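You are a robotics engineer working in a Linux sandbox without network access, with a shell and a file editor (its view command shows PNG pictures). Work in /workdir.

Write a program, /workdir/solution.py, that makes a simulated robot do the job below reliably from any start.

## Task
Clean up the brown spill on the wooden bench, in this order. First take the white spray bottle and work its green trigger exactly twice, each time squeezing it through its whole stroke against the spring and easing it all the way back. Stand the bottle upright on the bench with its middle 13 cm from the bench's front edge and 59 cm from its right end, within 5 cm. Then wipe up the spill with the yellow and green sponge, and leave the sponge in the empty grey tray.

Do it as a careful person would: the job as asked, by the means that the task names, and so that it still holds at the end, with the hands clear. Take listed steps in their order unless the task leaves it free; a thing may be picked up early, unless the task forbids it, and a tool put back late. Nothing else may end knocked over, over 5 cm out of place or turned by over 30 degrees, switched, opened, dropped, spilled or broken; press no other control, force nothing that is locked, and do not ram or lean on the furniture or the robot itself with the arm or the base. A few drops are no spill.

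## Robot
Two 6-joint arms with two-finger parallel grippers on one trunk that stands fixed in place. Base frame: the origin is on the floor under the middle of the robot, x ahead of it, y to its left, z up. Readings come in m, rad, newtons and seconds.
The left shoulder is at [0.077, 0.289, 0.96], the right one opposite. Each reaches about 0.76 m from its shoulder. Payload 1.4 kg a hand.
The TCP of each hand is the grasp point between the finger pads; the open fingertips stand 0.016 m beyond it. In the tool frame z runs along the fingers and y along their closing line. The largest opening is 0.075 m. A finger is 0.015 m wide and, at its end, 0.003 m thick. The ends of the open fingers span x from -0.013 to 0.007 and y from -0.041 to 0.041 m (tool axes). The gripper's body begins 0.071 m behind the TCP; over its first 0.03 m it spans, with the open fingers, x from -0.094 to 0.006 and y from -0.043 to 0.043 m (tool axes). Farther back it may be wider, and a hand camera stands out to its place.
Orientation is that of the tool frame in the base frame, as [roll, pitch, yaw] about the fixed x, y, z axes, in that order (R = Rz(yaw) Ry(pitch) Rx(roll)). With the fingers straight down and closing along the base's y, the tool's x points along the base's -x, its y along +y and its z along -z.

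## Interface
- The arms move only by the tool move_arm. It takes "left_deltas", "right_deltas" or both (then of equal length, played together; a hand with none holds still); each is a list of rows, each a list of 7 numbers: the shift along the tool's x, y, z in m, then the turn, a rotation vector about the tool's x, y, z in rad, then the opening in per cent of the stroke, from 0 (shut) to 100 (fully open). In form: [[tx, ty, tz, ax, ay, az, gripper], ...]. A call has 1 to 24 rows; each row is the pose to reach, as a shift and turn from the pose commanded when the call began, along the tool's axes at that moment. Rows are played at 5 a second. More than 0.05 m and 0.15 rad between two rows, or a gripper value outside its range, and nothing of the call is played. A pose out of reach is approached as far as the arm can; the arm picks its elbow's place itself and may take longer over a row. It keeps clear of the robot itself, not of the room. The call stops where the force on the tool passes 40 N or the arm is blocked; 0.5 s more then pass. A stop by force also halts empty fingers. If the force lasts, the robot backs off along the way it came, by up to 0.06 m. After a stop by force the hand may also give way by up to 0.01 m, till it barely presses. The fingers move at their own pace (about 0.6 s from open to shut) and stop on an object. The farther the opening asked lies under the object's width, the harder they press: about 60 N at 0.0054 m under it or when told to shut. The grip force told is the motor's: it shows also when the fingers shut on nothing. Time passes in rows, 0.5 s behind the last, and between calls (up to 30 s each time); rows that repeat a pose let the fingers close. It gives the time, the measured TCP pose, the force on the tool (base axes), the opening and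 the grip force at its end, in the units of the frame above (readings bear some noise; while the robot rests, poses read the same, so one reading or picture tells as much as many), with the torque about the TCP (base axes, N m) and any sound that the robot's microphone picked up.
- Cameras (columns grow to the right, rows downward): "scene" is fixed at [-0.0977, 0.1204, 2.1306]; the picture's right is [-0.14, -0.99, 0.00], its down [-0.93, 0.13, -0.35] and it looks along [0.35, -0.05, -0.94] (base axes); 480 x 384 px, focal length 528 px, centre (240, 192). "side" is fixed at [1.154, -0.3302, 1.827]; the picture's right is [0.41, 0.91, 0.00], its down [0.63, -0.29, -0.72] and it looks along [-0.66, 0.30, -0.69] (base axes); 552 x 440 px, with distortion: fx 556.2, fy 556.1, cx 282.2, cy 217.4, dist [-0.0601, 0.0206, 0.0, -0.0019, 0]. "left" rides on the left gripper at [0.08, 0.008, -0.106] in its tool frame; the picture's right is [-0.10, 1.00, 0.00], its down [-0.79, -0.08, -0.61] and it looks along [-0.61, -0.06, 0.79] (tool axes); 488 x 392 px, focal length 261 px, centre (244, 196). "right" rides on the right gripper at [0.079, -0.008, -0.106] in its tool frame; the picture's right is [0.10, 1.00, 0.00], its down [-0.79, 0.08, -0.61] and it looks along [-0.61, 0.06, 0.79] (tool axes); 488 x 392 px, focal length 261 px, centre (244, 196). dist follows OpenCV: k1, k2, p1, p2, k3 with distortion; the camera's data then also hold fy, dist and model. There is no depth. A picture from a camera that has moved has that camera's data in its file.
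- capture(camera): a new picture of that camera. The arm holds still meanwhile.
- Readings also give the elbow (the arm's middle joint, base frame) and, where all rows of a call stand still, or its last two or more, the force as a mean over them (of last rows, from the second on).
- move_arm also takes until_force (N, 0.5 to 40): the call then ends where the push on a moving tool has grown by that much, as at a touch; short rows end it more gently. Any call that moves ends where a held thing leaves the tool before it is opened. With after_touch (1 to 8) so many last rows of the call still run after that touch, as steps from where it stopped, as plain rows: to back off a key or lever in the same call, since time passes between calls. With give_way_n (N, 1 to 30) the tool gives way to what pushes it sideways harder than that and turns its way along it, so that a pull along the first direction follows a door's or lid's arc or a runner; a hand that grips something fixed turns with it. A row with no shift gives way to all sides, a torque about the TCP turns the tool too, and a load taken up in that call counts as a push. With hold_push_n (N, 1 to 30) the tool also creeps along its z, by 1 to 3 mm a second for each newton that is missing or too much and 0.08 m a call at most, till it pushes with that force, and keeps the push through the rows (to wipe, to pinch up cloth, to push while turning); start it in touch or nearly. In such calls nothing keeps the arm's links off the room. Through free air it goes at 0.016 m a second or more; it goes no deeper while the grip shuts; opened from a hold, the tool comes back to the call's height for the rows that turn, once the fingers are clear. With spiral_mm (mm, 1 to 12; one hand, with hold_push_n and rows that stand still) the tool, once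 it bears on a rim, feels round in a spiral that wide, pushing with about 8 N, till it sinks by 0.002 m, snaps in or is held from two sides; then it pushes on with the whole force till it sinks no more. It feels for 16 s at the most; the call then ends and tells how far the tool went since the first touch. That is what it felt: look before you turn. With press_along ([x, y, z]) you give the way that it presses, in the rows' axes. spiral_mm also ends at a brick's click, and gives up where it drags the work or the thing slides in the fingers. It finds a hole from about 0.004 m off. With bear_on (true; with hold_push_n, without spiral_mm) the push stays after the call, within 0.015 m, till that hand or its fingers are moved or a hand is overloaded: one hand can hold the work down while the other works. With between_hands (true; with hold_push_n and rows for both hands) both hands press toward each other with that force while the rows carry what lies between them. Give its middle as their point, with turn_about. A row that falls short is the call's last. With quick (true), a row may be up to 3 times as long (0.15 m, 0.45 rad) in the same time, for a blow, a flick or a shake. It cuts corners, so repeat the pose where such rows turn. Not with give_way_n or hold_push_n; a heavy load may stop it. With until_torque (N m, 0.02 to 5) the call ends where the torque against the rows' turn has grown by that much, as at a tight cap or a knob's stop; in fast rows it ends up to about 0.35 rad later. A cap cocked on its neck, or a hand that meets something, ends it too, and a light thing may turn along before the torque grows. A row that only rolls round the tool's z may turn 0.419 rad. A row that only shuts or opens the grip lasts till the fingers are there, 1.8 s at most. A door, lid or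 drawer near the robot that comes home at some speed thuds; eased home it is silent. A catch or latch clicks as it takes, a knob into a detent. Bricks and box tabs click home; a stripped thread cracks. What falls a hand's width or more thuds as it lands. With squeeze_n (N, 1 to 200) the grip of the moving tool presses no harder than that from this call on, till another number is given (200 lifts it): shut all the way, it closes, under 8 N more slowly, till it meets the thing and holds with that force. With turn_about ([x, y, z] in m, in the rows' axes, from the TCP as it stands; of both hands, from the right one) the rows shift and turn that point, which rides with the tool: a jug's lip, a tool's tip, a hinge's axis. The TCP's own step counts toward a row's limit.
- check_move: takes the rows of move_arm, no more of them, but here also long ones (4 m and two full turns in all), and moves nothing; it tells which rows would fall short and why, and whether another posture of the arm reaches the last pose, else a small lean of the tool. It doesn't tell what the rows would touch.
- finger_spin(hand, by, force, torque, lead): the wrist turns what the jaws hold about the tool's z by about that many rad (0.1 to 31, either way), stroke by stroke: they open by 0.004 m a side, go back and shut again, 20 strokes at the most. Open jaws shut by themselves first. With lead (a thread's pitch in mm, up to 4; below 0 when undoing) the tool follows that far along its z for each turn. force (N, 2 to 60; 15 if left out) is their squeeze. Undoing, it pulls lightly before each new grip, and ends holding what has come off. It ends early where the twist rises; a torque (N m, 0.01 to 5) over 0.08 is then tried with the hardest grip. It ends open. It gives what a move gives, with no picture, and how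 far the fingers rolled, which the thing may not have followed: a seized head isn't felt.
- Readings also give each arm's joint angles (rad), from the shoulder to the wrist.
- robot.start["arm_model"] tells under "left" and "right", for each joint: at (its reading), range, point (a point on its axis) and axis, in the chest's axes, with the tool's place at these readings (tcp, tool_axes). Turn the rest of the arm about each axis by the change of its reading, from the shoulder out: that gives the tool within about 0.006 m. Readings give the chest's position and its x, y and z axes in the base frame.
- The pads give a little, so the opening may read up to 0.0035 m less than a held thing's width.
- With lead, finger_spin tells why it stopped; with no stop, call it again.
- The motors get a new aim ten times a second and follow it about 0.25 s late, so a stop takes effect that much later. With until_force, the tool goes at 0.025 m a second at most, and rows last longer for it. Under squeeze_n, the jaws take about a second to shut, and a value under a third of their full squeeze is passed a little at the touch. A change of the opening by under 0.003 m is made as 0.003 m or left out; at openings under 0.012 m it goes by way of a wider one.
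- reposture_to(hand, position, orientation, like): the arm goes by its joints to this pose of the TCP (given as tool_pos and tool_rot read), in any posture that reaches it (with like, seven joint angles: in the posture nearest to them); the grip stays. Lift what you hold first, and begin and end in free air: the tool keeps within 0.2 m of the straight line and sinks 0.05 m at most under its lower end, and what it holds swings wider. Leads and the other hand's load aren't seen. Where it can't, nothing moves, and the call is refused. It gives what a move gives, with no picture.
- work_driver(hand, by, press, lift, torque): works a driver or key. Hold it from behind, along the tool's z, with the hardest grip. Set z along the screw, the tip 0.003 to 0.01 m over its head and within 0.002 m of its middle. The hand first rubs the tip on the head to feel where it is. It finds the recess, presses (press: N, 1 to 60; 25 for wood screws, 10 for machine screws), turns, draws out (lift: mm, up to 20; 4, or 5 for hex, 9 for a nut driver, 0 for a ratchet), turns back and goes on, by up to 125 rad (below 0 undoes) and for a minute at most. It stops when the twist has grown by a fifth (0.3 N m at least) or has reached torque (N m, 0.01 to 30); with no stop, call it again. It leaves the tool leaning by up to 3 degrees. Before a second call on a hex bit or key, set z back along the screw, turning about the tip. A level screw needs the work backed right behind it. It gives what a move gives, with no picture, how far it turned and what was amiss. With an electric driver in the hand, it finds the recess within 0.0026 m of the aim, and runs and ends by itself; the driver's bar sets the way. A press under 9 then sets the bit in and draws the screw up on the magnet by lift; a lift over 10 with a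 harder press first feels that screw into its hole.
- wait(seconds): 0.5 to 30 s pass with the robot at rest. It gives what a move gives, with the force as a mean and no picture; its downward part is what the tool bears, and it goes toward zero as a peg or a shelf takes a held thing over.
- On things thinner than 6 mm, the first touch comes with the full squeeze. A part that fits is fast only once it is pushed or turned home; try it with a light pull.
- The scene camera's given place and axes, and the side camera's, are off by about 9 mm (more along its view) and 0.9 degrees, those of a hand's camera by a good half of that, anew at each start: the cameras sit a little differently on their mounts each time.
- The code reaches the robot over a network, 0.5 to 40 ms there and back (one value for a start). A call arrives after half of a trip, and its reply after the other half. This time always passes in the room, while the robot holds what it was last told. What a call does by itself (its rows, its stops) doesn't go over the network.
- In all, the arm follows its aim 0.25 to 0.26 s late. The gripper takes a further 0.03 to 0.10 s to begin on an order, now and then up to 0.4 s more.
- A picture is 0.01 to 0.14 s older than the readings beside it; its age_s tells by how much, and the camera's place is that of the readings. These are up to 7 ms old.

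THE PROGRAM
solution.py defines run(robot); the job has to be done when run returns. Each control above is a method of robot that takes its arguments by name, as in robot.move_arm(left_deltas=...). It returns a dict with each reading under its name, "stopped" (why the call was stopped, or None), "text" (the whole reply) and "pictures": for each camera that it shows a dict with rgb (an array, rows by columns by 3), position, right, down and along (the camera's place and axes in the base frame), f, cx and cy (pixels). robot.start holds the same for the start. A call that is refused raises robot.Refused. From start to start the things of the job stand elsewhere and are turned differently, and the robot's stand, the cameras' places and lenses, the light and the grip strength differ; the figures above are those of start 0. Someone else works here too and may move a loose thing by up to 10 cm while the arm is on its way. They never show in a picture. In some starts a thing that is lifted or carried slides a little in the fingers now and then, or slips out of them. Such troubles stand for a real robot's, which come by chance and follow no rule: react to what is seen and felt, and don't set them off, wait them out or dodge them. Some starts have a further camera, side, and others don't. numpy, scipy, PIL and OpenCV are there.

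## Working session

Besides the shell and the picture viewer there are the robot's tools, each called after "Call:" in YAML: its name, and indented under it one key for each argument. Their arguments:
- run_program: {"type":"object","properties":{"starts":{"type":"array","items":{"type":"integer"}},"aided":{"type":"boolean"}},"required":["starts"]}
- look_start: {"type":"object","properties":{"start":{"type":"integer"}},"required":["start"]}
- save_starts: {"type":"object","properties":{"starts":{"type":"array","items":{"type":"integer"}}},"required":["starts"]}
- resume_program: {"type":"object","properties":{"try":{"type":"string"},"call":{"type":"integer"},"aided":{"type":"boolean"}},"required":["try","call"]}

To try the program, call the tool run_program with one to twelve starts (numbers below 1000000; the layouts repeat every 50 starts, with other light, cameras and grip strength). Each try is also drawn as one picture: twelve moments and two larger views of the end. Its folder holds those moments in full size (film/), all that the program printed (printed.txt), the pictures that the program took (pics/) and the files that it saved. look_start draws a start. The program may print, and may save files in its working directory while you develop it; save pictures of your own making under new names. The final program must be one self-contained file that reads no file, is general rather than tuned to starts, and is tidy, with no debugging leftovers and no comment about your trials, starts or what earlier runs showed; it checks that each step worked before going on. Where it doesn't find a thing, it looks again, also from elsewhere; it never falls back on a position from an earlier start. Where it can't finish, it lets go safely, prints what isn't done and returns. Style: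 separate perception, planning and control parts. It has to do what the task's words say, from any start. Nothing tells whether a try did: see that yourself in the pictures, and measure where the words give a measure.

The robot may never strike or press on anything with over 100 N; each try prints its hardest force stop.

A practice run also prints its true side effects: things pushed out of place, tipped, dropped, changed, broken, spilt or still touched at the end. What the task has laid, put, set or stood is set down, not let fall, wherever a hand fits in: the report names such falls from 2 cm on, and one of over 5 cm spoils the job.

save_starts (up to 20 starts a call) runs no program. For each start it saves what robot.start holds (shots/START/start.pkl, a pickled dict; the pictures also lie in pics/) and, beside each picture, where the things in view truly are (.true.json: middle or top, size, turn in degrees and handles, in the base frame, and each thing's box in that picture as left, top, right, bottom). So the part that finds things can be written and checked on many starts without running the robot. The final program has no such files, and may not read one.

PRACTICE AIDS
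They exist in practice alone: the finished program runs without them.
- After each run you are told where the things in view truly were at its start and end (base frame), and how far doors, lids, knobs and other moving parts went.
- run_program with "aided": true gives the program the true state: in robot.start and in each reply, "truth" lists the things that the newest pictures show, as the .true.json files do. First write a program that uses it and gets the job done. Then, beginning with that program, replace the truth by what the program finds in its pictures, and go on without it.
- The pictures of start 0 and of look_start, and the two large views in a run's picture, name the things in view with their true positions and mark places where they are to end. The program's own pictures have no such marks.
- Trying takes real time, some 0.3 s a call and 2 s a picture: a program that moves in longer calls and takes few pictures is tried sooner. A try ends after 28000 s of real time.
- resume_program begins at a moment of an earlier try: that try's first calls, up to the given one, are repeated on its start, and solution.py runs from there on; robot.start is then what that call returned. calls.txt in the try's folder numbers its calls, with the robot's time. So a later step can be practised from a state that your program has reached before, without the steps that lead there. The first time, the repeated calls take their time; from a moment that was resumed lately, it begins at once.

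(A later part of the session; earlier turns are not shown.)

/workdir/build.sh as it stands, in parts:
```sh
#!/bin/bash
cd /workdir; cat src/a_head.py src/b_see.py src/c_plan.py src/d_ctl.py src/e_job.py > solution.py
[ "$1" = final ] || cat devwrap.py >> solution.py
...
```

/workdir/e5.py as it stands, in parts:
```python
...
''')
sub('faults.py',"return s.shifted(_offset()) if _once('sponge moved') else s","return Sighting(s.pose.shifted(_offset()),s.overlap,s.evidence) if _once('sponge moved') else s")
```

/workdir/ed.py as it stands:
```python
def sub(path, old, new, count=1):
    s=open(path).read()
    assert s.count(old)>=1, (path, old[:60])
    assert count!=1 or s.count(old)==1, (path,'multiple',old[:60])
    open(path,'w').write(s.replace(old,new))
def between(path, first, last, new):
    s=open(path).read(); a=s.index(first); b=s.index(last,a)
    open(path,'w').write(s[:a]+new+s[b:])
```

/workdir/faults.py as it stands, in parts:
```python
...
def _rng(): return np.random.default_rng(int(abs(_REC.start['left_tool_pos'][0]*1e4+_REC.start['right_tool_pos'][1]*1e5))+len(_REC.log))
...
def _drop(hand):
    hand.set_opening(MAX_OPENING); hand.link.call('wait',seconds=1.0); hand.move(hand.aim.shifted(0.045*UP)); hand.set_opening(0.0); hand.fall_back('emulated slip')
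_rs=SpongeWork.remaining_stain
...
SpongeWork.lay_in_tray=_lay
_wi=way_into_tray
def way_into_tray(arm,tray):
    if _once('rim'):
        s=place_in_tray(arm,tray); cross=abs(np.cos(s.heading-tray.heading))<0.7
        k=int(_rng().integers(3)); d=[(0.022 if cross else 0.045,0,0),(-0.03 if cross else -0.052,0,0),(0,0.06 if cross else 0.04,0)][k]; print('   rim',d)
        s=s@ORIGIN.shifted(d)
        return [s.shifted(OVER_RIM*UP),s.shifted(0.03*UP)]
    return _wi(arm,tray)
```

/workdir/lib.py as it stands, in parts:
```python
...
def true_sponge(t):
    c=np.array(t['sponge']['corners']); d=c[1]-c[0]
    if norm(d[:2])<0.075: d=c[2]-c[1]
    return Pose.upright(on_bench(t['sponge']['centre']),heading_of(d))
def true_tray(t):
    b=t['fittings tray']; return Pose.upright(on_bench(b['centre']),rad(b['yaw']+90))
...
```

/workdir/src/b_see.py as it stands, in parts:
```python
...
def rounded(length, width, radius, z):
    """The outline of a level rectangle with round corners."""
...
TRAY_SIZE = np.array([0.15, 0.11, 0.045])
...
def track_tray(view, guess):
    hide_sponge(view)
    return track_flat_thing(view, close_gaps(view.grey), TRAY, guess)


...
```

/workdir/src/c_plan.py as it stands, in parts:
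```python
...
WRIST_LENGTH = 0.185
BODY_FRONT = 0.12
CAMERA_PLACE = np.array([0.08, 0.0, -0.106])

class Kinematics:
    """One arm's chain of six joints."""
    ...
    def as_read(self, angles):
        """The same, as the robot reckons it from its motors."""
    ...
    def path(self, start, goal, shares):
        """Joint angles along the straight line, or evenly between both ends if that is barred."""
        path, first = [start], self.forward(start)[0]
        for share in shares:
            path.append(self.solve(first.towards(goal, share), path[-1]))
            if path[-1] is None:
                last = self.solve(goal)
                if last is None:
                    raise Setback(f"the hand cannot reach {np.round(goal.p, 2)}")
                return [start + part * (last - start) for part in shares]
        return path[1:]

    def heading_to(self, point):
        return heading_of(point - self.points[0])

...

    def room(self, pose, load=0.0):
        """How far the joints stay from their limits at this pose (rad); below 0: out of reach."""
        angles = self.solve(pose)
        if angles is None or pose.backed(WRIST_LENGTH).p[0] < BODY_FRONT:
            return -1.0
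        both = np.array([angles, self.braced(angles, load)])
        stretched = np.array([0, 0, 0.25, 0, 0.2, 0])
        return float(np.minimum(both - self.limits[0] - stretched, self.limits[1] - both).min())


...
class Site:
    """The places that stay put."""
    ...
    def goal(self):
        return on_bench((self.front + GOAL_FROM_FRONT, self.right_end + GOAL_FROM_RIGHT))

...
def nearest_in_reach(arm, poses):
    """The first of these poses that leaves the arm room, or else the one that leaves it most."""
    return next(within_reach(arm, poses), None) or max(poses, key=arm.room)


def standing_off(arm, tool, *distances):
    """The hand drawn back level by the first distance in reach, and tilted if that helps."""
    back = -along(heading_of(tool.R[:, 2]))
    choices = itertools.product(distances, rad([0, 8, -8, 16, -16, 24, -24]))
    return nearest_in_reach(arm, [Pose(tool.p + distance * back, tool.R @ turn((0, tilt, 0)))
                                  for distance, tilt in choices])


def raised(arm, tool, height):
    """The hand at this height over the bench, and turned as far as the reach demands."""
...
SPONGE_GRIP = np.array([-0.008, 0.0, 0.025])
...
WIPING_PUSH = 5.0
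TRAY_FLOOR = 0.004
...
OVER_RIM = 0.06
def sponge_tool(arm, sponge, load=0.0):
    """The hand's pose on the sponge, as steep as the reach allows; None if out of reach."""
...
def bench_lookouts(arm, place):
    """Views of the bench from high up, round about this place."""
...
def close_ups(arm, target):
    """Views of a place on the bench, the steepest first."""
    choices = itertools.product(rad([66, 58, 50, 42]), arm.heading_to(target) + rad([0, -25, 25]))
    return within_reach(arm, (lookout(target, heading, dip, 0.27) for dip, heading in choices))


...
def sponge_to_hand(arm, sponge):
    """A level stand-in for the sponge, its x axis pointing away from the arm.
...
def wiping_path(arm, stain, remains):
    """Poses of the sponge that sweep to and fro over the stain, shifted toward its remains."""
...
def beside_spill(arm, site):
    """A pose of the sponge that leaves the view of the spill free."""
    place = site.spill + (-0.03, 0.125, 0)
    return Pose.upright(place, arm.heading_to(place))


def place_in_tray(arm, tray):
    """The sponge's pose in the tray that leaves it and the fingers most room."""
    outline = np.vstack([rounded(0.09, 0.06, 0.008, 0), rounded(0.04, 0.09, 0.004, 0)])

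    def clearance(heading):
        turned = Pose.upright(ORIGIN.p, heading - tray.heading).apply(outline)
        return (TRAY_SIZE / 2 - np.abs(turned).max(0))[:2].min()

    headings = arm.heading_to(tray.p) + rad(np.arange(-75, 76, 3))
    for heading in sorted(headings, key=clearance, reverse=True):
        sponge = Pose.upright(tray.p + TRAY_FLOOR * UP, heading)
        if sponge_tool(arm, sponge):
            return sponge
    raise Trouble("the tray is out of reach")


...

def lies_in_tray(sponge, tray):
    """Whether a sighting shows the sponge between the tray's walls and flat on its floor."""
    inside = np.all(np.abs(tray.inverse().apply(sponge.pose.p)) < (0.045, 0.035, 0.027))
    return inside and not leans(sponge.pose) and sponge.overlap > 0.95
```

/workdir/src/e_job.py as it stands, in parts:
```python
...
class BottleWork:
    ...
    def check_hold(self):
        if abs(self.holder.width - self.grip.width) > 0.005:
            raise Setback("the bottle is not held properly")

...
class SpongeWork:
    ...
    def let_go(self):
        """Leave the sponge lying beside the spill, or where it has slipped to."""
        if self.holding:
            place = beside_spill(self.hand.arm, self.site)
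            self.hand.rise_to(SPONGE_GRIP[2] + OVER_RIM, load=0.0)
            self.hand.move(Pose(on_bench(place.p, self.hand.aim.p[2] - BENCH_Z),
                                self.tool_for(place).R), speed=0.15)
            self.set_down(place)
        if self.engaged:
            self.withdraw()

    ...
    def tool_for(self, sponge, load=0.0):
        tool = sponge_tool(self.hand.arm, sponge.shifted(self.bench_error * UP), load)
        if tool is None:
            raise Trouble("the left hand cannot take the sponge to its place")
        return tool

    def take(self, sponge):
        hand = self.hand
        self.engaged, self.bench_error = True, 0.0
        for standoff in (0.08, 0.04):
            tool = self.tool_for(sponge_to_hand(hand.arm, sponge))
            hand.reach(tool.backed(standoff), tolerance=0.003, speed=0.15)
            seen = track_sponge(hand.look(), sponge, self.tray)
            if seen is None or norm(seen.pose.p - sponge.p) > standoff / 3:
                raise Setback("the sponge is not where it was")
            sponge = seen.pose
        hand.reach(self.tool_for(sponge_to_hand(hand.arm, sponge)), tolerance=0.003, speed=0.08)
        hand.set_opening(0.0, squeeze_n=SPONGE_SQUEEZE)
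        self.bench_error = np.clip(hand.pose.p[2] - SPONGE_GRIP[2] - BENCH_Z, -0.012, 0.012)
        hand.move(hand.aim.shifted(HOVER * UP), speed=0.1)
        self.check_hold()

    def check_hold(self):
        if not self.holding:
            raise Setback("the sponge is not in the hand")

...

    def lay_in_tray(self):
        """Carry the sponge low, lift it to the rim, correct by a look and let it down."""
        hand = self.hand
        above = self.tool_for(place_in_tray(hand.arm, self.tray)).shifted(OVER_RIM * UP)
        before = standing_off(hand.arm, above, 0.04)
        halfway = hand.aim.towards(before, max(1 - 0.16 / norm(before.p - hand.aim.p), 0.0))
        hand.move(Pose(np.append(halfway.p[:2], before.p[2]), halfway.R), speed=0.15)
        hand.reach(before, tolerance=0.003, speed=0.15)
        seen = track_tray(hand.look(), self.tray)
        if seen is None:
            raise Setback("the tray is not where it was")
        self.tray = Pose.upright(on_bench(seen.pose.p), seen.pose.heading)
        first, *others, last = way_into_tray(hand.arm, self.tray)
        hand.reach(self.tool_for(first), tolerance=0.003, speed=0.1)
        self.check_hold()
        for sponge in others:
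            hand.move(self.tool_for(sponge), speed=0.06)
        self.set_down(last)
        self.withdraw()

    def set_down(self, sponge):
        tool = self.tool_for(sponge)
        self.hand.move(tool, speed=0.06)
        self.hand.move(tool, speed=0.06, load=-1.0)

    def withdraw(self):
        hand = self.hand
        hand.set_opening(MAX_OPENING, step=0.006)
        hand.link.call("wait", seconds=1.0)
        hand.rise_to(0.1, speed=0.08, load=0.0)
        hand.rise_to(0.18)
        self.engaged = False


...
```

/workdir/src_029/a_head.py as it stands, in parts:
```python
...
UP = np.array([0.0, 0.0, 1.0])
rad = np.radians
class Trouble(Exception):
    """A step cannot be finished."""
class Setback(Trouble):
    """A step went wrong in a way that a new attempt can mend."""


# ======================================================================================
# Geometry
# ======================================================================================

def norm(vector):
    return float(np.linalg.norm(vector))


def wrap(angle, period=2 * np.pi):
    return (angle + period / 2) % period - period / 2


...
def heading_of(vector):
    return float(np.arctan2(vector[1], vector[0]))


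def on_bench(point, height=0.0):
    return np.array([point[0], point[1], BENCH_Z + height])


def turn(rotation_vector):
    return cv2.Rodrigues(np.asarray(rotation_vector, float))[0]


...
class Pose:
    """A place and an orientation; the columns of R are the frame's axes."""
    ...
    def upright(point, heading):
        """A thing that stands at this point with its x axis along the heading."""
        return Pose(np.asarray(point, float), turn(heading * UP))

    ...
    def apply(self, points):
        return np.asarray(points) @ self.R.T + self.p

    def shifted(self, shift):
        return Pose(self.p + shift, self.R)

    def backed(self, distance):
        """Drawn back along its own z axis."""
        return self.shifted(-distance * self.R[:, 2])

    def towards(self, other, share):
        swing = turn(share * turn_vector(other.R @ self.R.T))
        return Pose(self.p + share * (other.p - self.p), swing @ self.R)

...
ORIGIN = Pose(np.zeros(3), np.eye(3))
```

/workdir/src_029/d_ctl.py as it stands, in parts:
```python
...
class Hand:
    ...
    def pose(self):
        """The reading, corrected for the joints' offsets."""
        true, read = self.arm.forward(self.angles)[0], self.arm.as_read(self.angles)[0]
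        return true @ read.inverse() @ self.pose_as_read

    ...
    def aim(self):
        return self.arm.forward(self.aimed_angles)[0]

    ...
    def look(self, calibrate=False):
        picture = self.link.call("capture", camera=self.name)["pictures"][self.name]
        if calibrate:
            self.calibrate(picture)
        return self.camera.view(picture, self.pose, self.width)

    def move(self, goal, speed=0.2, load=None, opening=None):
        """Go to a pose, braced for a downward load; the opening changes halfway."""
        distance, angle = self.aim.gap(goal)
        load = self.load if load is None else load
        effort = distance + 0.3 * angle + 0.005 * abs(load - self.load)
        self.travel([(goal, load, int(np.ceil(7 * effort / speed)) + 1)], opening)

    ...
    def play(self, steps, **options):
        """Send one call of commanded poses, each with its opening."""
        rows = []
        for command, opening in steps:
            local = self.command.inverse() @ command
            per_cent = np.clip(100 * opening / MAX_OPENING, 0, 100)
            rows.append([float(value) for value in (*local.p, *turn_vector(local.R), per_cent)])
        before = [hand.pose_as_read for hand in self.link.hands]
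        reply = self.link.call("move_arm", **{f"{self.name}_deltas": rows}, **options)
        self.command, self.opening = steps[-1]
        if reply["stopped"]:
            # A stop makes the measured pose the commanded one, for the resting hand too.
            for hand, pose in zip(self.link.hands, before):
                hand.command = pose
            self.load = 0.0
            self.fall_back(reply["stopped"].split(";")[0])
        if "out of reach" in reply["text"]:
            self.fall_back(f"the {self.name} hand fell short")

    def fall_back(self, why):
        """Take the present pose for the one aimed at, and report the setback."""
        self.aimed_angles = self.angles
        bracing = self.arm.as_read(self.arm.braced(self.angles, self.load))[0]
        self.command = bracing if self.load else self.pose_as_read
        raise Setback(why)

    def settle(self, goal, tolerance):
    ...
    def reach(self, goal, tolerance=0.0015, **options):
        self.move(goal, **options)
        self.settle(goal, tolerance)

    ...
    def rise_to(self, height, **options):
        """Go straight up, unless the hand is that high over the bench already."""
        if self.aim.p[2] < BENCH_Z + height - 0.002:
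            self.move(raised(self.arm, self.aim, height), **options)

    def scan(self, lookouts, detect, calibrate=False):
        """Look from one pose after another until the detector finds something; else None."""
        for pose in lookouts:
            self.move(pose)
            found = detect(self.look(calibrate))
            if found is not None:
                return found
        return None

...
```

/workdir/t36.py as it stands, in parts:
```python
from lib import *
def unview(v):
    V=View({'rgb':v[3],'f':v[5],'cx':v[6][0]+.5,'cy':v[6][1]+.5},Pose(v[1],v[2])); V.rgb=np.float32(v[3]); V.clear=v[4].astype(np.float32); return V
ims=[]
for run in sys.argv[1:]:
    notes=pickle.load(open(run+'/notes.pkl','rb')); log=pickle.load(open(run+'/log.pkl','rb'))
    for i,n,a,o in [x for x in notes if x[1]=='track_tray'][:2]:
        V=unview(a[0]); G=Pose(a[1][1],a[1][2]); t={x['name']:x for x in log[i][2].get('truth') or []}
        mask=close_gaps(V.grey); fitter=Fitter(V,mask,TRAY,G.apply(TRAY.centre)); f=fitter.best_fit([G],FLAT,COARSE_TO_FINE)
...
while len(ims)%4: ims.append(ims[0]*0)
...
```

View /workdir/v/a.png

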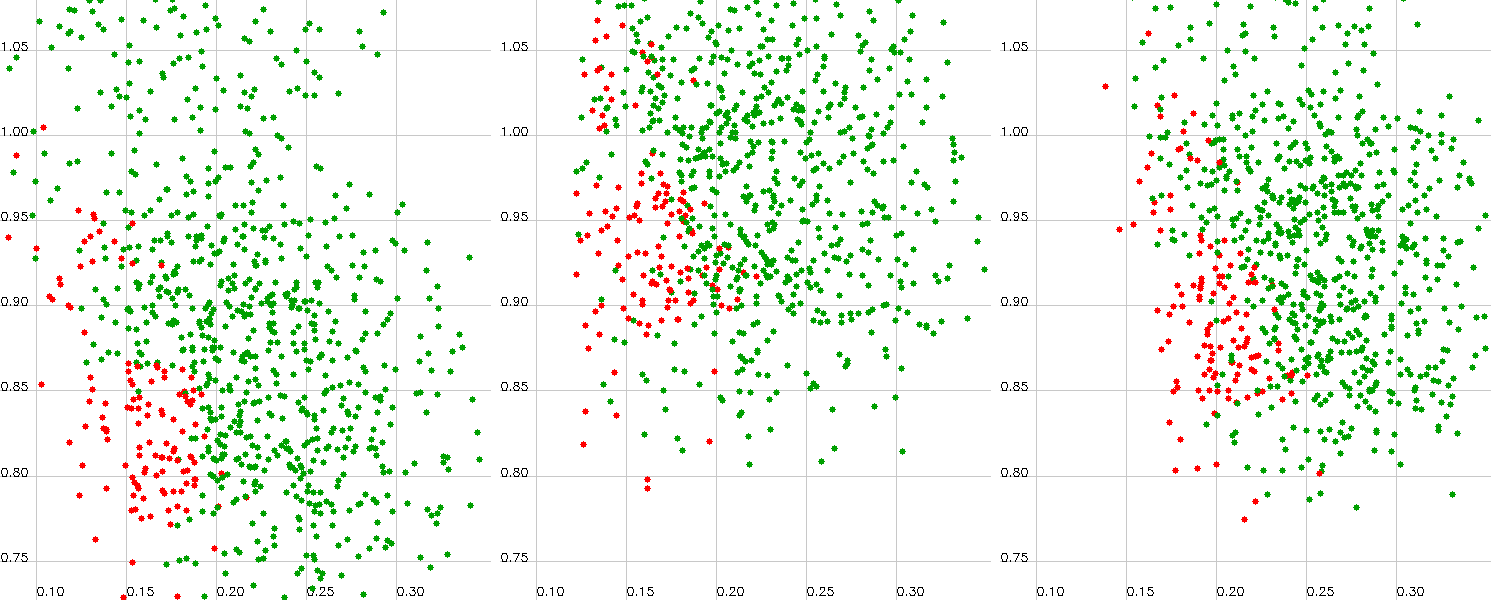

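```bash
cd /workdir; cat > e8.py <<'E'
from ed import *
A='src/a_head.py';B='src/b_see.py'; C='src/c_plan.py'; D='src/d_ctl.py'; J='src/e_job.py'
sub(A,'''    """A step went wrong in a way that a new attempt can mend."""
''','''    """A step went wrong in a way that a new attempt can mend."""


class Shortfall(Setback):
    """A hand did not get all the way to its goal."""
''')
sub(C,'''BODY_FRONT = 0.12
''','')
sub(C,'''    def room(self, pose, load=0.0):''','''    def meets_body(self, angles):
        """Whether the wrist or the camera would come too near the shoulder or the trunk."""
        tool = self.as_read(angles)[0]
        wrist = tool.backed(WRIST_LENGTH).p - self.points[1]
        camera = tool.apply(CAMERA_PLACE) - self.points[1]
        return wrist[0] < 0.04 or norm(camera) < 0.11 or (camera[0] < 0.12 and camera[2] < -0.085)

    def room(self, pose, load=0.0):''')
sub(C,'''pose.backed(WRIST_LENGTH).p[0] < BODY_FRONT''','''self.meets_body(angles)''')
sub(C,'''                    raise Setback(f"the hand cannot reach''','''                    raise Shortfall(f"the hand cannot reach''')
between(C,'def place_in_tray','def lies_in_tray','''def steps_into_tray(crosswise):
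    """Poses of the sponge from over the rim down to its place, relative to that place.

    Crosswise it barely fits, so there its near end goes in first and is drawn to the near wall.
    """
    if not crosswise:
        return [ORIGIN.shifted(OVER_RIM * UP), ORIGIN]
    rim, tilted = TRAY_SIZE[2] - TRAY_FLOOR, turn((0, -rad(20), 0))
    return [Pose((rim + 0.035) * UP, tilted), Pose(rim * UP, tilted),
            Pose(np.array([-0.02, 0.0, rim]), tilted), ORIGIN.shifted((-0.014, 0.0, 0.0))]


def way_into_tray(arm, tray):
    """The hand's poses that lay the sponge in the tray, turned so as to leave it most room."""
    outline = np.vstack([rounded(0.09, 0.06, 0.008, 0), rounded(0.04, 0.09, 0.004, 0)])

    def clearance(heading):
        turned = Pose.upright(ORIGIN.p, heading - tray.heading).apply(outline)
        return (TRAY_SIZE / 2 - np.abs(turned).max(0))[:2].min()

    headings = arm.heading_to(tray.p) + rad(np.arange(-75, 76, 3))
    for heading in sorted(headings, key=clearance, reverse=True):
        place = Pose.upright(tray.p + TRAY_FLOOR * UP, heading)
        steps = steps_into_tray(crosswise=abs(np.cos(heading - tray.heading)) < 0.7)
        tools = [sponge_tool(arm, place @ step) for step in steps]
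        if all(tools):
            return tools
    raise Trouble("the tray is out of reach")


''')
sub(D,'''            self.fall_back(reply["stopped"].split(";")[0])
        if "out of reach" in reply["text"]:
            self.fall_back(f"the {self.name} hand fell short")

    def fall_back(self, why):
        """Take the present pose for the one aimed at, and report the setback."""
''','''            self.fall_back()
            raise Setback(reply["stopped"].split(";")[0])
        if "out of reach" in reply["text"]:
            self.fall_back()
            raise Shortfall(f"the {self.name} hand fell short")

    def fall_back(self):
        """Take the present pose for the one aimed at."""
''')
sub(D,'''else self.pose_as_read
        raise Setback(why)
''','''else self.pose_as_read
''')
sub(D,'''            self.move(pose)
            found''','''            with contextlib.suppress(Shortfall):
                self.move(pose)
            found''')
between(J,'    def lay_in_tray','    def withdraw','''    def lay_in_tray(self):
        """Carry the sponge low, lift it to the rim, correct by a look and let it down."""
        hand = self.hand
        inside = way_into_tray(hand.arm, self.tray.shifted(self.bench_error * UP))[-1]
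        before = standing_off(hand.arm, inside.shifted(OVER_RIM * UP), 0.04, 0.02, 0.0)
        halfway = hand.aim.towards(before, max(1 - 0.16 / norm(before.p - hand.aim.p), 0.0))
        hand.move(Pose(np.append(halfway.p[:2], before.p[2]), halfway.R), speed=0.15)
        hand.reach(before, tolerance=0.003, speed=0.15)
        seen = track_tray(hand.look(), self.tray)
        if seen is None:
            raise Setback("the tray is not where it was")
        self.tray = Pose.upright(on_bench(seen.pose.p), seen.pose.heading)
        above, *way, inside = way_into_tray(hand.arm, self.tray.shifted(self.bench_error * UP))
        hand.reach(above, tolerance=0.003, speed=0.1)
        self.check_hold()
        for tool in way:
            hand.move(tool, speed=0.06)
        self.set_down(inside)
        self.withdraw()

    def set_down(self, tool):
        self.hand.move(tool, speed=0.06)
        self.hand.move(tool, speed=0.06, load=-1.0)

''')
between(J,'''            place = beside_spill(self.hand.arm, self.site)
''','        if self.engaged:','''            tool = self.tool_for(beside_spill(self.hand.arm, self.site))
            self.hand.rise_to(SPONGE_GRIP[2] + OVER_RIM, load=0.0)
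            self.hand.move(Pose(np.append(tool.p[:2], self.hand.aim.p[2]), tool.R), speed=0.15)
            self.set_down(tool)
''')
E
python e8.py; ./build.sh; cat > t40.py <<'E'
from lib import *
st=pickle.load(open('shots/0/start.pkl','rb'))
chest=Pose(np.array(st["chest position"]), np.array(st["chest axes"]).T)
k=Kinematics(st['arm_model']['left'],chest); print(k.points, k.limits)
E
python t40.py; sed -n 1,40p t22.py
```

```text
[[0.0601 0.2999 0.9191]
 [0.0769 0.289  0.96  ]
 [0.148  0.2427 1.21  ]
 [0.3595 0.1052 1.2078]
 [0.3933 0.0834 1.1342]
 [0.3603 0.1045 1.0985]] [[-2.5831 -1.5359  0.0349 -1.5359  0.0349 -2.0595]
 [ 3.0194  2.0595  3.0543  1.5359  3.1067  2.0595]]
from lib import *
def unview(v):
    V=View({'rgb':v[3],'f':v[5],'cx':v[6][0]+.5,'cy':v[6][1]+.5},Pose(v[1],v[2])); V.clear=v[4].astype(np.float32); return V
ims=[]
for run in sys.argv[1:]:
    try: notes=pickle.load(open(run+'/notes.pkl','rb')); log=pickle.load(open(run+'/log.pkl','rb'))
    except Exception: continue
    fs=[(i,a,o) for i,n,a,o in notes if n=='find_stain']
    if len(fs)<2 or not fs[0][2][0]: continue
    be=None
    for n,k,r in log:
        for t in r.get('truth') or []:
            if t['name']=='bench front strip': be=np.array(t.get('top') or t.get('centre'))
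    c=fs[0][2][0][0].mean(0)
    i,a,o=fs[-1]
    V=unview(a[0]); T=TopView(V,c,(0.16,0.16),cell=0.002)
    im=T.sample(V.rgb)[::-1,::-1,::-1].astype(np.uint8).copy()
    cv2.rectangle(im,(80-45,80-45),(80+45,80+45),(0,0,255),1)
    p,s=find_stain(V,c,(0.09,0.09))
    print(run,'seen-true',None if be is None else np.round(1000*(c-be-(0.025,-0.065,0))[:2]),[(len(q),np.round(q.mean(0)-c,3)[:2]) for q in p],round(s,2))
    cv2.putText(im,run[5:8]+run[14:],(3,154),0,0.4,(255,0,0),1); ims.append(im)
n=8
while len(ims)%n: ims.append(ims[0]*0)
cv2.imwrite('v/a.png',np.vstack([np.hstack(ims[i:i+n]) for i in range(0,len(ims),n)]))
```

```bash
cd /workdir; cat > t41.py <<'E'
from lib import *
import json
from multiprocessing import Pool
st=pickle.load(open('shots/0/start.pkl','rb'))
chest=Pose(np.array(st["chest position"]), np.array(st["chest axes"]).T)
def truth(s):
    d={}
    for f in glob.glob(f'shots/{s}/**/*.true.json',recursive=True):
        j=json.load(open(f)); j=j if isinstance(j,list) else j.get('things',j)
        for t in j: d.setdefault(t['name'],t)
    return d
def do(s):
    t=truth(s); rng=np.random.default_rng(s); out=[]
    be=np.array(t['bench front strip'].get('top') or t['bench front strip']['centre'])
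    for rep in range(6):
        arm=Kinematics(st['arm_model']['left'],chest); arm.offsets=rng.normal(size=6)*rad([0.5,0.8,1.5,2.5,2,2])
        e=np.append(rng.normal(size=2)*0.008,0); bz=rng.uniform(-0.01,0.01)*UP
        site=Site(be[0]-0.13,be[1]-0.89,on_bench(be+(0.025,-0.065,0))+e)
        sp=true_sponge(t).shifted(e); tr=true_tray(t).shifted(e); msg=''
        tool=sponge_tool(arm,sponge_to_hand(arm,sp).shifted(bz))
        if tool is None: msg+=' GRASP'
        else:
            if arm.room(tool.backed(0.08))<0: msg+=' BACKED'
            if arm.room(raised(arm,tool,0.18))<0: msg+=' RISE'
        stain=site.spill+np.array([[0.035,0,0],[-0.035,0,0],[0,0.035,0],[0,-0.035,0]])*1.3
        if not all(sponge_tool(arm,p.shifted(bz),-WIPING_PUSH) for p in wiping_path(arm,stain,stain+(0.015,0,0))): msg+=' WIPE'
        if not sponge_tool(arm,beside_spill(arm,site).shifted(bz)): msg+=' BESIDE'
        for nm,p in (('sp',sp.p),('tr',tr.p),('spill',site.spill)):
            if len(list(itertools.islice(close_ups(arm,p),3)))<3: msg+=' CLOSE'+nm
            if len(list(itertools.islice(bench_lookouts(arm,p),3)))<3: msg+=' LOOK'+nm
        try:
            w=way_into_tray(arm,tr.shifted(bz)); z=w[-1].R[:,2]
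            before=standing_off(arm,w[-1].shifted(OVER_RIM*UP),0.04,0.02,0)
            out.append('%s%+.0f/%.0f'%('X' if len(w)>2 else 'L',np.degrees(wrap(heading_of(z)-tr.heading,np.pi/2)),-np.degrees(np.arcsin(z[2])))+('' if arm.room(before)>0 else ' BEFORE')+msg)
        except Trouble: out.append('TRAY'+msg)
    return f'{s:2d} '+'  '.join(out)
if __name__=='__main__':
    for o in Pool(2).map(do,range(50)): print(o)
E
time OMP_NUM_THREADS=1 python t41.py
```

```text
 0 L-1/60  L+1/60 BACKED  L+1/60  L-1/60  L-1/60  L-1/60
 1 L+1/60  L+0/60  L-1/60  L+1/60  L-1/60  L+1/60
 2 L-0/60  L-1/60  L-0/60  L-1/60  L+1/60  L-1/60
 3 L-1/60  L-0/60  L-0/60  L-1/60  L+1/60  L+0/60
 4 L+1/60  L+1/60  L+1/60  L+0/60  L-0/60  L-1/60
 5 L+0/60  L+1/60  L+1/60  L-0/60  L-1/60  L-1/60
 6 L-1/60  L+1/60  L-1/60  L+1/60  L+0/60  L+0/60
 7 L+1/60  L+0/60  L-1/60  L+0/60  L-1/60  L-1/60
 8 L-0/60  L-1/60  L+1/60  L+1/60  L+0/60  L+0/60
 9 L+0/60  L-0/60  L-0/60  L-1/60  L-1/60  L-0/60
10 L+1/60  L+1/60  L-1/60  L+1/60  L+1/60  L+0/60
11 L+2/60  X-1/60  L+1/60  X-1/60  L+1/60  X-1/60
12 L-0/60  L-1/60  L+0/60  L+1/60  L+1/60  L-1/60
13 L-1/60  L-1/60  L+0/60  L-1/60  L+1/60  L-1/60
14 L+1/60  L-0/60  L+0/60  L-1/60  L-1/60  L+1/60
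15 L+1/60  L+0/60  L-1/60  L-0/60  L+1/60  L+1/60
16 L+1/60  L-1/60  L+1/60  L-1/60  L-1/60  L+1/60
17 X-1/60  X+1/60  X-0/60  X-1/60  X-0/60  X-1/60
18 L-0/60  L+0/60  L-1/60  L-0/60  L-1/60  L+0/60
19 L-0/60  L-1/60  L+0/60  L+0/60  L-1/60  L+1/60
20 L+0/60  L-1/60  L+1/60  L-1/60  L+1/60  L+1/60
21 X+1/60  L-1/60  L+0/60  L-0/60  L+0/60  L+1/60
22 L-1/60  L+0/60  L+0/60  L-1/60  L-0/60  L-1/60
23 X-1/60  X+1/60  X-1/60  X+1/60  X+0/60  X+1/60
24 L+1/60  L+1/60  L+0/60  L-1/60  L-1/60  L-1/60
25 L+1/60  L-0/60  L-1/60  L-1/60  L-0/60  L+0/60
26 L-1/60  L+1/60  L-1/60  L+0/60  L-1/60  L-0/60
27 X-1/60  X+1/60  X-1/60  X-0/60  X+1/60  X+1/60
28 L-1/60  L-0/60  L+1/60  L+0/60  L+1/60  L-0/60
29 L+0/60  L-0/60  L+1/60  L-0/60  L-1/60  L+1/60
30 L+1/60  L+1/60  L+1/60  L+1/60  L-0/60  L-1/60
31 L+1/60  L-1/60  L-0/60  L-1/60  L+0/60  L+0/60
32 L-1/60  L+1/60  L+1/60  L+1/60  L-0/60  L+1/60
33 L-1/60  L-0/60  L+1/60  L+0/60  L-1/60  L-0/60
34 L-0/60  L-0/60  L+0/60  L-1/60  L+0/60  L+1/60
35 X+1/60  X-0/60  X-1/60  X-1/60  X+1/60  X+1/60
36 X-1/60  X+1/60  X-1/60  X-1/60  X-0/60  X+0/60
37 L-1/60  L+0/60  L+0/60  L+0/60  L+1/60  L-0/60
38 L-1/60  L+1/60  L-0/60  L-1/60  L-1/60  L+0/60
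39 X+0/60  X+0/60  X+0/60  X+1/60  X-1/60  X-1/60
40 X-0/60  X-1/60  X+1/60  X+1/60  X-1/60  X+1/60
41 X-0/60  X+1/60  X-1/60  X-0/60  X-0/60  X+1/60
42 L+1/60  L-1/60  L+1/60  L-1/60  L-1/60  L-0/60
43 L-0/60  L-1/60  L+0/60  L+1/60  L+1/60  L-1/60
44 L-1/60  L-1/60  L+1/60  L+1/60  L+0/60  L-1/60
45 L-0/60  L-1/60  L-1/60  L+1/60  L-0/60  L-1/60
46 L+0/60  L+0/60  L-1/60  L+1/60  L-1/60  L+0/60
47 L-1/60  L+1/60  L-0/60  L+1/60  L-1/60  L+0/60
48 L+1/60  L-0/60  L+1/60  L-0/60  L-0/60  L-0/60
49 L-0/60  L+0/60  L-1/60  L+1/60  L-1/60  L+1/60
real	0m16.922s
user	0m30.674s
sys	0m0.091s
```

```bash
cd /workdir; cat > e9.py <<'E'
from ed import *
A='src/a_head.py';B='src/b_see.py'; C='src/c_plan.py'; D='src/d_ctl.py'; J='src/e_job.py'
sub(J,'''            hand.reach(tool.backed(standoff), tolerance=0.003, speed=0.15)
''','''            ready = nearest_in_reach(hand.arm, [tool.backed(standoff), tool.backed(0.7 * standoff)])
            hand.reach(ready, tolerance=0.003, speed=0.15)
''')
sub('faults.py',"hand.fall_back('emulated slip')","hand.fall_back(); raise Setback('emulated slip')")
between('faults.py','_wi=way_into_tray','    return _wi(arm,tray)','''_wi=steps_into_tray
_rim=[]
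def steps_into_tray(crosswise):
    if 'rim' in _FAULTS and not any(n=='wait' for n,k,r in _REC.log):
        if not _rim: _rim.append(int(_rng().integers(3))); print('   rim',_rim)
        d=np.array([(0.022 if crosswise else 0.045,0,0),(-0.03 if crosswise else -0.052,0,0),(0,0.06 if crosswise else 0.04,0)][_rim[0]])
        return [ORIGIN.shifted(d+OVER_RIM*UP),ORIGIN.shifted(d+0.03*UP)]
''')
sub('faults.py','    return _wi(arm,tray)','    return _wi(crosswise)')
E
python e9.py; ./build.sh
```

```text
(no output)
```

Call:
run_program:
  starts: [157,161,112,113,114,115,116,117,118,119,120,121]

```text
start 157: the program ran to its end; ended at 289 s after 147 calls; force stops 0; side effects: none; picture: runs/035_start157/film.png
truly, at the start (base frame, m): spray bottle trigger middle [0.446, -0.161, 0.945], turned to -0.0 degrees (shut 0.0, open 20.0); spray bottle middle [0.468, -0.132, 0.855], turned 52.0 degrees; bench front strip top [0.45, 0.05, 0.72], turned -90.0 degrees; sponge middle [0.386, 0.15, 0.736]; fittings tray middle [0.379, 0.283, 0.742], turned -92.0 degrees
truly, at the end (base frame, m): spray bottle trigger middle [0.485, -0.26, 0.945], turned to -0.0 degrees (shut 0.0, open 20.0); spray bottle middle [0.449, -0.254, 0.855], turned 170.0 degrees; bench front strip top [0.45, 0.05, 0.72], turned -90.0 degrees; sponge middle [0.384, 0.282, 0.74]; fittings tray middle [0.379, 0.283, 0.742], turned -92.0 degrees
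truly, parts that move: spray bottle trigger turns from 0 (shut) to 20 (open) degrees: -0 at the start, -0 to 20 on the way, -0 at the end; screwdriver reverse button slides from 0 (shut) to 3 (open) mm: -0 at the start, -0 to -0 on the way, -0 at the end; screwdriver forward button slides from 0 (shut) to 3 (open) mm: -0 at the start, -0 to -0 on the way, -0 at the end; screwdriver bit holder turns from 0 (shut) to 360 (open) degrees: 0 at the start, 0 to 0 on the way, 0 at the end
The job is done.

start 161: the program ran to its end; ended at 264 s after 134 calls; force stops 0; side effects: none; picture: runs/035_start161/film.png
truly, at the start (base frame, m): spray bottle trigger middle [0.565, -0.208, 0.945], turned to -0.0 degrees (shut 0.0, open 20.0); spray bottle middle [0.528, -0.206, 0.855], turned 177.0 degrees; bench front strip top [0.5, 0.0, 0.72], turned -90.0 degrees; sponge middle [0.451, 0.126, 0.736]; fittings tray middle [0.579, 0.27, 0.742], turned 10.0 degrees
truly, at the end (base frame, m): spray bottle trigger middle [0.524, -0.315, 0.945], turned to -0.0 degrees (shut 0.0, open 20.0); spray bottle middle [0.487, -0.309, 0.855], turned 171.0 degrees; bench front strip top [0.5, 0.0, 0.72], turned -90.0 degrees; sponge middle [0.567, 0.275, 0.74]; fittings tray middle [0.57, 0.271, 0.742], turned 13.0 degrees
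truly, parts that move: spray bottle trigger turns from 0 (shut) to 20 (open) degrees: -0 at the start, -0 to 20 on the way, -0 at the end; screwdriver reverse button slides from 0 (shut) to 3 (open) mm: -0 at the start, -0 to -0 on the way, -0 at the end; screwdriver forward button slides from 0 (shut) to 3 (open) mm: -0 at the start, -0 to -0 on the way, -0 at the end; screwdriver bit holder turns from 0 (shut) to 360 (open) degrees: 0 at the start, 0 to 0 on the way, 0 at the end
The job is done.

start 112: the program ran to its end; ended at 664 s after 364 calls; force stops 0; side effects: none; picture: runs/035_start112/film.png
truly, at the start (base frame, m): spray bottle trigger middle [0.41, -0.169, 0.945], turned to -0.0 degrees (shut 0.0, open 20.0); spray bottle middle [0.446, -0.163, 0.855], turned 9.0 degrees; bench front strip top [0.5, 0.05, 0.72], turned -90.0 degrees; sponge middle [0.477, 0.162, 0.736]; fittings tray middle [0.43, 0.346, 0.742], turned 24.0 degrees
truly, at the end (base frame, m): spray bottle trigger middle [0.524, -0.264, 0.945], turned to -0.0 degrees (shut 0.0, open 20.0); spray bottle middle [0.488, -0.258, 0.855], turned 171.0 degrees; bench front strip top [0.5, 0.05, 0.72], turned -90.0 degrees; sponge middle [0.496, 0.117, 0.736]; fittings tray middle [0.43, 0.346, 0.742], turned 24.0 degrees; screwdriver battery middle [0.721, 0.31, 0.741], turned 8.0 degrees; padded batten middle [0.8, 0.045, 0.743], turned -91.0 degrees; cordless screwdriver middle [0.711, 0.386, 0.741], turned 8.0 degrees; screwdriver reverse button middle [0.707, 0.408, 0.763], slid to -0.0 (shut 0.0, open 0.003); screwdriver forward button middle [0.704, 0.43, 0.763], slid to -0.0 (shut 0.0, open 0.003)
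truly, parts that move: spray bottle trigger turns from 0 (shut) to 20 (open) degrees: -0 at the start, -0 to 20 on the way, -0 at the end; screwdriver reverse button slides from 0 (shut) to 3 (open) mm: -0 at the start, -0 to -0 on the way, -0 at the end; screwdriver forward button slides from 0 (shut) to 3 (open) mm: -0 at the start, -0 to -0 on the way, -0 at the end; screwdriver bit holder turns from 0 (shut) to 360 (open) degrees: 0 at the start, 0 to 0 on the way, 0 at the end
Setback: the tray is not where it was.
Setback: the tray is not where it was.
Setback: the tray is not where it was.
Setback: the tray is not where it was.
Setback: the tray is not where it was.
Setback: the tray is not where it was.
Setback: the tray is not where it was.
Setback: the tray is not where it was.
Giving up: there were too many setbacks. Not done: leaving the sponge in the tray.

start 113: the program ran to its end; ended at 246 s after 129 calls; force stops 0; side effects: none; picture: runs/035_start113/film.png
truly, at the start (base frame, m): spray bottle trigger middle [0.531, -0.044, 0.945], turned to -0.0 degrees (shut 0.0, open 20.0); spray bottle middle [0.506, -0.07, 0.855], turned -134.0 degrees; bench front strip top [0.5, 0.1, 0.72], turned -90.0 degrees; sponge middle [0.553, 0.183, 0.736]; fittings tray middle [0.494, 0.307, 0.742], turned -100.0 degrees
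truly, at the end (base frame, m): spray bottle trigger middle [0.523, -0.199, 0.945], turned to -0.0 degrees (shut 0.0, open 20.0); spray bottle middle [0.487, -0.206, 0.855], turned -169.0 degrees; bench front strip top [0.5, 0.1, 0.72], turned -90.0 degrees; sponge middle [0.499, 0.308, 0.74]; fittings tray middle [0.494, 0.307, 0.742], turned -100.0 degrees
truly, parts that move: spray bottle trigger turns from 0 (shut) to 20 (open) degrees: -0 at the start, -0 to 20 on the way, -0 at the end; screwdriver reverse button slides from 0 (shut) to 3 (open) mm: -0 at the start, -0 to -0 on the way, -0 at the end; screwdriver forward button slides from 0 (shut) to 3 (open) mm: -0 at the start, -0 to -0 on the way, -0 at the end; screwdriver bit holder turns from 0 (shut) to 360 (open) degrees: 0 at the start, 0 to 0 on the way, 0 at the end
The job is done.

start 114: the program ran to its end; ended at 329 s after 170 calls; force stops 0; side effects: none; picture: runs/035_start114/film.png
truly, at the start (base frame, m): spray bottle trigger middle [0.42, -0.165, 0.945], turned to -0.0 degrees (shut 0.0, open 20.0); spray bottle middle [0.455, -0.153, 0.855], turned 20.0 degrees; bench front strip top [0.5, 0.05, 0.72], turned -90.0 degrees; sponge middle [0.449, 0.143, 0.736]; fittings tray middle [0.478, 0.36, 0.742], turned -34.0 degrees
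truly, at the end (base frame, m): spray bottle trigger middle [0.511, -0.263, 0.945], turned to -0.0 degrees (shut 0.0, open 20.0); spray bottle middle [0.475, -0.257, 0.855], turned 170.0 degrees; bench front strip top [0.5, 0.05, 0.72], turned -90.0 degrees; sponge middle [0.479, 0.365, 0.74]; fittings tray middle [0.478, 0.36, 0.742], turned -34.0 degrees
truly, parts that move: spray bottle trigger turns from 0 (shut) to 20 (open) degrees: -0 at the start, -0 to 20 on the way, -0 at the end; screwdriver reverse button slides from 0 (shut) to 3 (open) mm: -0 at the start, -0 to -0 on the way, -0 at the end; screwdriver forward button slides from 0 (shut) to 3 (open) mm: -0 at the start, -0 to -0 on the way, -0 at the end; screwdriver bit holder turns from 0 (shut) to 360 (open) degrees: 0 at the start, 0 to 0 on the way, 0 at the end
The job is done.

start 115: the program ran to its end; ended at 319 s after 168 calls; force stops 0; side effects: none; picture: runs/035_start115/film.png
truly, at the start (base frame, m): spray bottle trigger middle [0.422, -0.162, 0.945], turned to -0.0 degrees (shut 0.0, open 20.0); spray bottle middle [0.458, -0.166, 0.855], turned -6.0 degrees; bench front strip top [0.45, 0.0, 0.72], turned -90.0 degrees; sponge middle [0.506, 0.076, 0.736]; fittings tray middle [0.464, 0.335, 0.742], turned -88.0 degrees; screwdriver battery middle [0.671, 0.26, 0.741], turned 8.0 degrees
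truly, at the end (base frame, m): spray bottle trigger middle [0.473, -0.316, 0.945], turned to -0.0 degrees (shut 0.0, open 20.0); spray bottle middle [0.439, -0.303, 0.855], turned 160.0 degrees; bench front strip top [0.45, 0.0, 0.72], turned -90.0 degrees; sponge middle [0.474, 0.337, 0.74]; fittings tray middle [0.465, 0.335, 0.742], turned -88.0 degrees
truly, parts that move: spray bottle trigger turns from 0 (shut) to 20 (open) degrees: -0 at the start, -0 to 20 on the way, -0 at the end; screwdriver reverse button slides from 0 (shut) to 3 (open) mm: -0 at the start, -0 to -0 on the way, -0 at the end; screwdriver forward button slides from 0 (shut) to 3 (open) mm: -0 at the start, -0 to -0 on the way, -0 at the end; screwdriver bit holder turns from 0 (shut) to 360 (open) degrees: 0 at the start, 0 to 0 on the way, 0 at the end
The job is done.

start 116: the program ran to its end; ended at 262 s after 129 calls; force stops 0; side effects: none; picture: runs/035_start116/film.png
truly, at the start (base frame, m): spray bottle trigger middle [0.52, -0.117, 0.945], turned to -0.0 degrees (shut 0.0, open 20.0); spray bottle middle [0.484, -0.126, 0.855], turned -167.0 degrees; bench front strip top [0.45, 0.05, 0.72], turned -90.0 degrees; sponge middle [0.401, 0.116, 0.736]; fittings tray middle [0.47, 0.378, 0.742], turned 144.0 degrees
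truly, at the end (base frame, m): spray bottle trigger middle [0.471, -0.278, 0.945], turned to -0.0 degrees (shut 0.0, open 20.0); spray bottle middle [0.436, -0.266, 0.855], turned 160.0 degrees; bench front strip top [0.45, 0.05, 0.72], turned -90.0 degrees; sponge middle [0.474, 0.383, 0.74]; fittings tray middle [0.47, 0.378, 0.742], turned 144.0 degrees
truly, parts that move: spray bottle trigger turns from 0 (shut) to 20 (open) degrees: -0 at the start, -0 to 20 on the way, -0 at the end; screwdriver reverse button slides from 0 (shut) to 3 (open) mm: -0 at the start, -0 to -0 on the way, -0 at the end; screwdriver forward button slides from 0 (shut) to 3 (open) mm: -0 at the start, -0 to -0 on the way, -0 at the end; screwdriver bit holder turns from 0 (shut) to 360 (open) degrees: 0 at the start, 0 to 0 on the way, 0 at the end
The job is done.

start 117: the program ran to its end; ended at 243 s after 126 calls; force stops 0; side effects: none; picture: runs/035_start117/film.png
truly, at the start (base frame, m): spray bottle trigger middle [0.471, -0.161, 0.945], turned to -0.0 degrees (shut 0.0, open 20.0); spray bottle middle [0.435, -0.153, 0.855], turned 167.0 degrees; bench front strip top [0.5, 0.05, 0.72], turned -90.0 degrees; sponge middle [0.522, 0.162, 0.736]; fittings tray middle [0.486, 0.298, 0.742], turned 174.0 degrees
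truly, at the end (base frame, m): spray bottle trigger middle [0.507, -0.265, 0.945], turned to -0.0 degrees (shut 0.0, open 20.0); spray bottle middle [0.471, -0.259, 0.855], turned 171.0 degrees; bench front strip top [0.5, 0.05, 0.72], turned -90.0 degrees; sponge middle [0.474, 0.301, 0.74]; fittings tray middle [0.475, 0.299, 0.742], turned 174.0 degrees
truly, parts that move: spray bottle trigger turns from 0 (shut) to 20 (open) degrees: -0 at the start, -0 to 20 on the way, -0 at the end; screwdriver reverse button slides from 0 (shut) to 3 (open) mm: -0 at the start, -0 to -0 on the way, -0 at the end; screwdriver forward button slides from 0 (shut) to 3 (open) mm: -0 at the start, -0 to -0 on the way, -0 at the end; screwdriver bit holder turns from 0 (shut) to 360 (open) degrees: 0 at the start, 0 to 0 on the way, 0 at the end
The job is done.

start 118: the program ran to its end; ended at 252 s after 126 calls; force stops 0; side effects: none; picture: runs/035_start118/film.png
truly, at the start (base frame, m): spray bottle trigger middle [0.501, -0.095, 0.945], turned to -0.0 degrees (shut 0.0, open 20.0); spray bottle middle [0.464, -0.097, 0.855], turned -178.0 degrees; bench front strip top [0.55, 0.05, 0.72], turned -90.0 degrees; sponge middle [0.466, 0.101, 0.736]; fittings tray middle [0.552, 0.406, 0.742], turned 124.0 degrees
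truly, at the end (base frame, m): spray bottle trigger middle [0.575, -0.268, 0.945], turned to -0.0 degrees (shut 0.0, open 20.0); spray bottle middle [0.538, -0.268, 0.855], turned -180.0 degrees; bench front strip top [0.55, 0.05, 0.72], turned -90.0 degrees; sponge middle [0.558, 0.41, 0.74]; fittings tray middle [0.552, 0.406, 0.742], turned 124.0 degrees
truly, parts that move: spray bottle trigger turns from 0 (shut) to 20 (open) degrees: -0 at the start, -0 to 20 on the way, -0 at the end; screwdriver forward button slides from 0 (shut) to 3 (open) mm: -0 at the start, -0 to -0 on the way, -0 at the end; screwdriver reverse button slides from 0 (shut) to 3 (open) mm: -0 at the start, -0 to -0 on the way, -0 at the end; screwdriver bit holder turns from 0 (shut) to 360 (open) degrees: 0 at the start, 0 to 0 on the way, 0 at the end
The job is done.

start 119: the program ran to its end; ended at 286 s after 149 calls; force stops 0; side effects: none; picture: runs/035_start119/film.png
truly, at the start (base frame, m): spray bottle trigger middle [0.488, -0.186, 0.945], turned to -0.0 degrees (shut 0.0, open 20.0); spray bottle middle [0.476, -0.151, 0.855], turned 109.0 degrees; bench front strip top [0.45, 0.05, 0.72], turned -90.0 degrees; sponge middle [0.397, 0.123, 0.736]; fittings tray middle [0.409, 0.302, 0.742], turned -117.0 degrees
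truly, at the end (base frame, m): spray bottle trigger middle [0.465, -0.258, 0.945], turned to -0.0 degrees (shut 0.0, open 20.0); spray bottle middle [0.429, -0.252, 0.855], turned 171.0 degrees; bench front strip top [0.45, 0.05, 0.72], turned -90.0 degrees; sponge middle [0.407, 0.298, 0.74]; fittings tray middle [0.408, 0.301, 0.742], turned -117.0 degrees
truly, parts that move: spray bottle trigger turns from 0 (shut) to 20 (open) degrees: -0 at the start, -0 to 20 on the way, -0 at the end; screwdriver reverse button slides from 0 (shut) to 3 (open) mm: -0 at the start, -0 to -0 on the way, -0 at the end; screwdriver forward button slides from 0 (shut) to 3 (open) mm: -0 at the start, -0 to -0 on the way, -0 at the end; screwdriver bit holder turns from 0 (shut) to 360 (open) degrees: 0 at the start, 0 to 0 on the way, 0 at the end
The job is done.

start 120: the program ran to its end; ended at 287 s after 153 calls; force stops 0; side effects: none; picture: runs/035_start120/film.png
truly, at the start (base frame, m): spray bottle trigger middle [0.394, -0.078, 0.945], turned to -0.0 degrees (shut 0.0, open 20.0); spray bottle middle [0.426, -0.096, 0.855], turned -30.0 degrees; bench front strip top [0.45, 0.1, 0.72], turned -90.0 degrees; sponge middle [0.482, 0.171, 0.736]; fittings tray middle [0.482, 0.412, 0.742], turned 101.0 degrees
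truly, at the end (base frame, m): spray bottle trigger middle [0.478, -0.219, 0.945], turned to -0.0 degrees (shut 0.0, open 20.0); spray bottle middle [0.442, -0.212, 0.855], turned 170.0 degrees; bench front strip top [0.45, 0.1, 0.72], turned -90.0 degrees; sponge middle [0.49, 0.416, 0.74]; fittings tray middle [0.482, 0.412, 0.742], turned 101.0 degrees
truly, parts that move: spray bottle trigger turns from 0 (shut) to 20 (open) degrees: -0 at the start, -0 to 20 on the way, -0 at the end; screwdriver reverse button slides from 0 (shut) to 3 (open) mm: -0 at the start, -0 to -0 on the way, -0 at the end; screwdriver forward button slides from 0 (shut) to 3 (open) mm: -0 at the start, -0 to -0 on the way, -0 at the end; screwdriver bit holder turns from 0 (shut) to 360 (open) degrees: 0 at the start, 0 to 0 on the way, 0 at the end
The job is done.

start 121: the program ran to its end; ended at 255 s after 130 calls; force stops 0; side effects: none; picture: runs/035_start121/film.png
truly, at the start (base frame, m): spray bottle trigger middle [0.535, -0.171, 0.945], turned to -0.0 degrees (shut 0.0, open 20.0); spray bottle middle [0.5, -0.183, 0.855], turned -160.0 degrees; bench front strip top [0.5, 0.0, 0.72], turned -90.0 degrees; sponge middle [0.565, 0.078, 0.736]; fittings tray middle [0.514, 0.271, 0.742], turned -18.0 degrees
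truly, at the end (base frame, m): spray bottle trigger middle [0.52, -0.313, 0.945], turned to -0.0 degrees (shut 0.0, open 20.0); spray bottle middle [0.484, -0.307, 0.855], turned 171.0 degrees; bench front strip top [0.5, 0.0, 0.72], turned -90.0 degrees; sponge middle [0.501, 0.278, 0.74]; fittings tray middle [0.499, 0.275, 0.742], turned -16.0 degrees
truly, parts that move: spray bottle trigger turns from 0 (shut) to 20 (open) degrees: -0 at the start, -0 to 20 on the way, -0 at the end; screwdriver reverse button slides from 0 (shut) to 3 (open) mm: -0 at the start, -0 to -0 on the way, -0 at the end; screwdriver forward button slides from 0 (shut) to 3 (open) mm: -0 at the start, -0 to -0 on the way, -0 at the end; screwdriver bit holder turns from 0 (shut) to 360 (open) degrees: 0 at the start, 0 to 0 on the way, 0 at the end
The job is done.
```

```bash
cd /workdir; sed -i 's/\]\[:2\]:/][:int(os.environ.get("N",2))]:/' t36.py; N=4 python t36.py runs/035_start112; cp v/a.png v/b.png; python t36.py runs/032_* runs/035_* | awk '{print $1,$3,$5,$7,$8}' | sort -k3 | head -14
```

```text
runs/035_start112 150 False o 0.787 gap 0.037 14.9 None
runs/035_start112 180 False o 0.775 gap 0.034 12.6 None
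runs/035_start112 209 False o 0.791 gap 0.034 11.9 None
runs/035_start112 238 False o 0.783 gap 0.035 12.2 None
runs/035_start112 False 0.775 0.034 12.6
runs/035_start112 False 0.787 0.037 14.9
runs/032_start111 True 0.860 0.020 0.1
runs/032_start105 True 0.874 0.003 0.4
runs/032_start103 True 0.898 0.002 1.2
runs/032_start106 True 0.902 0.005 0.5
runs/035_start119 True 0.904 0.004 0.2
runs/032_start109 True 0.906 0.009 0.5
runs/035_start121 True 0.909 0.001 0.2
runs/035_start161 True 0.912 0.006 1.4
runs/035_start115 True 0.913 0.002 0.9
runs/035_start114 True 0.917 0.003 0.3
runs/032_start104 True 0.920 0.002 0.4
runs/032_start110 True 0.920 0.002 1.8
```

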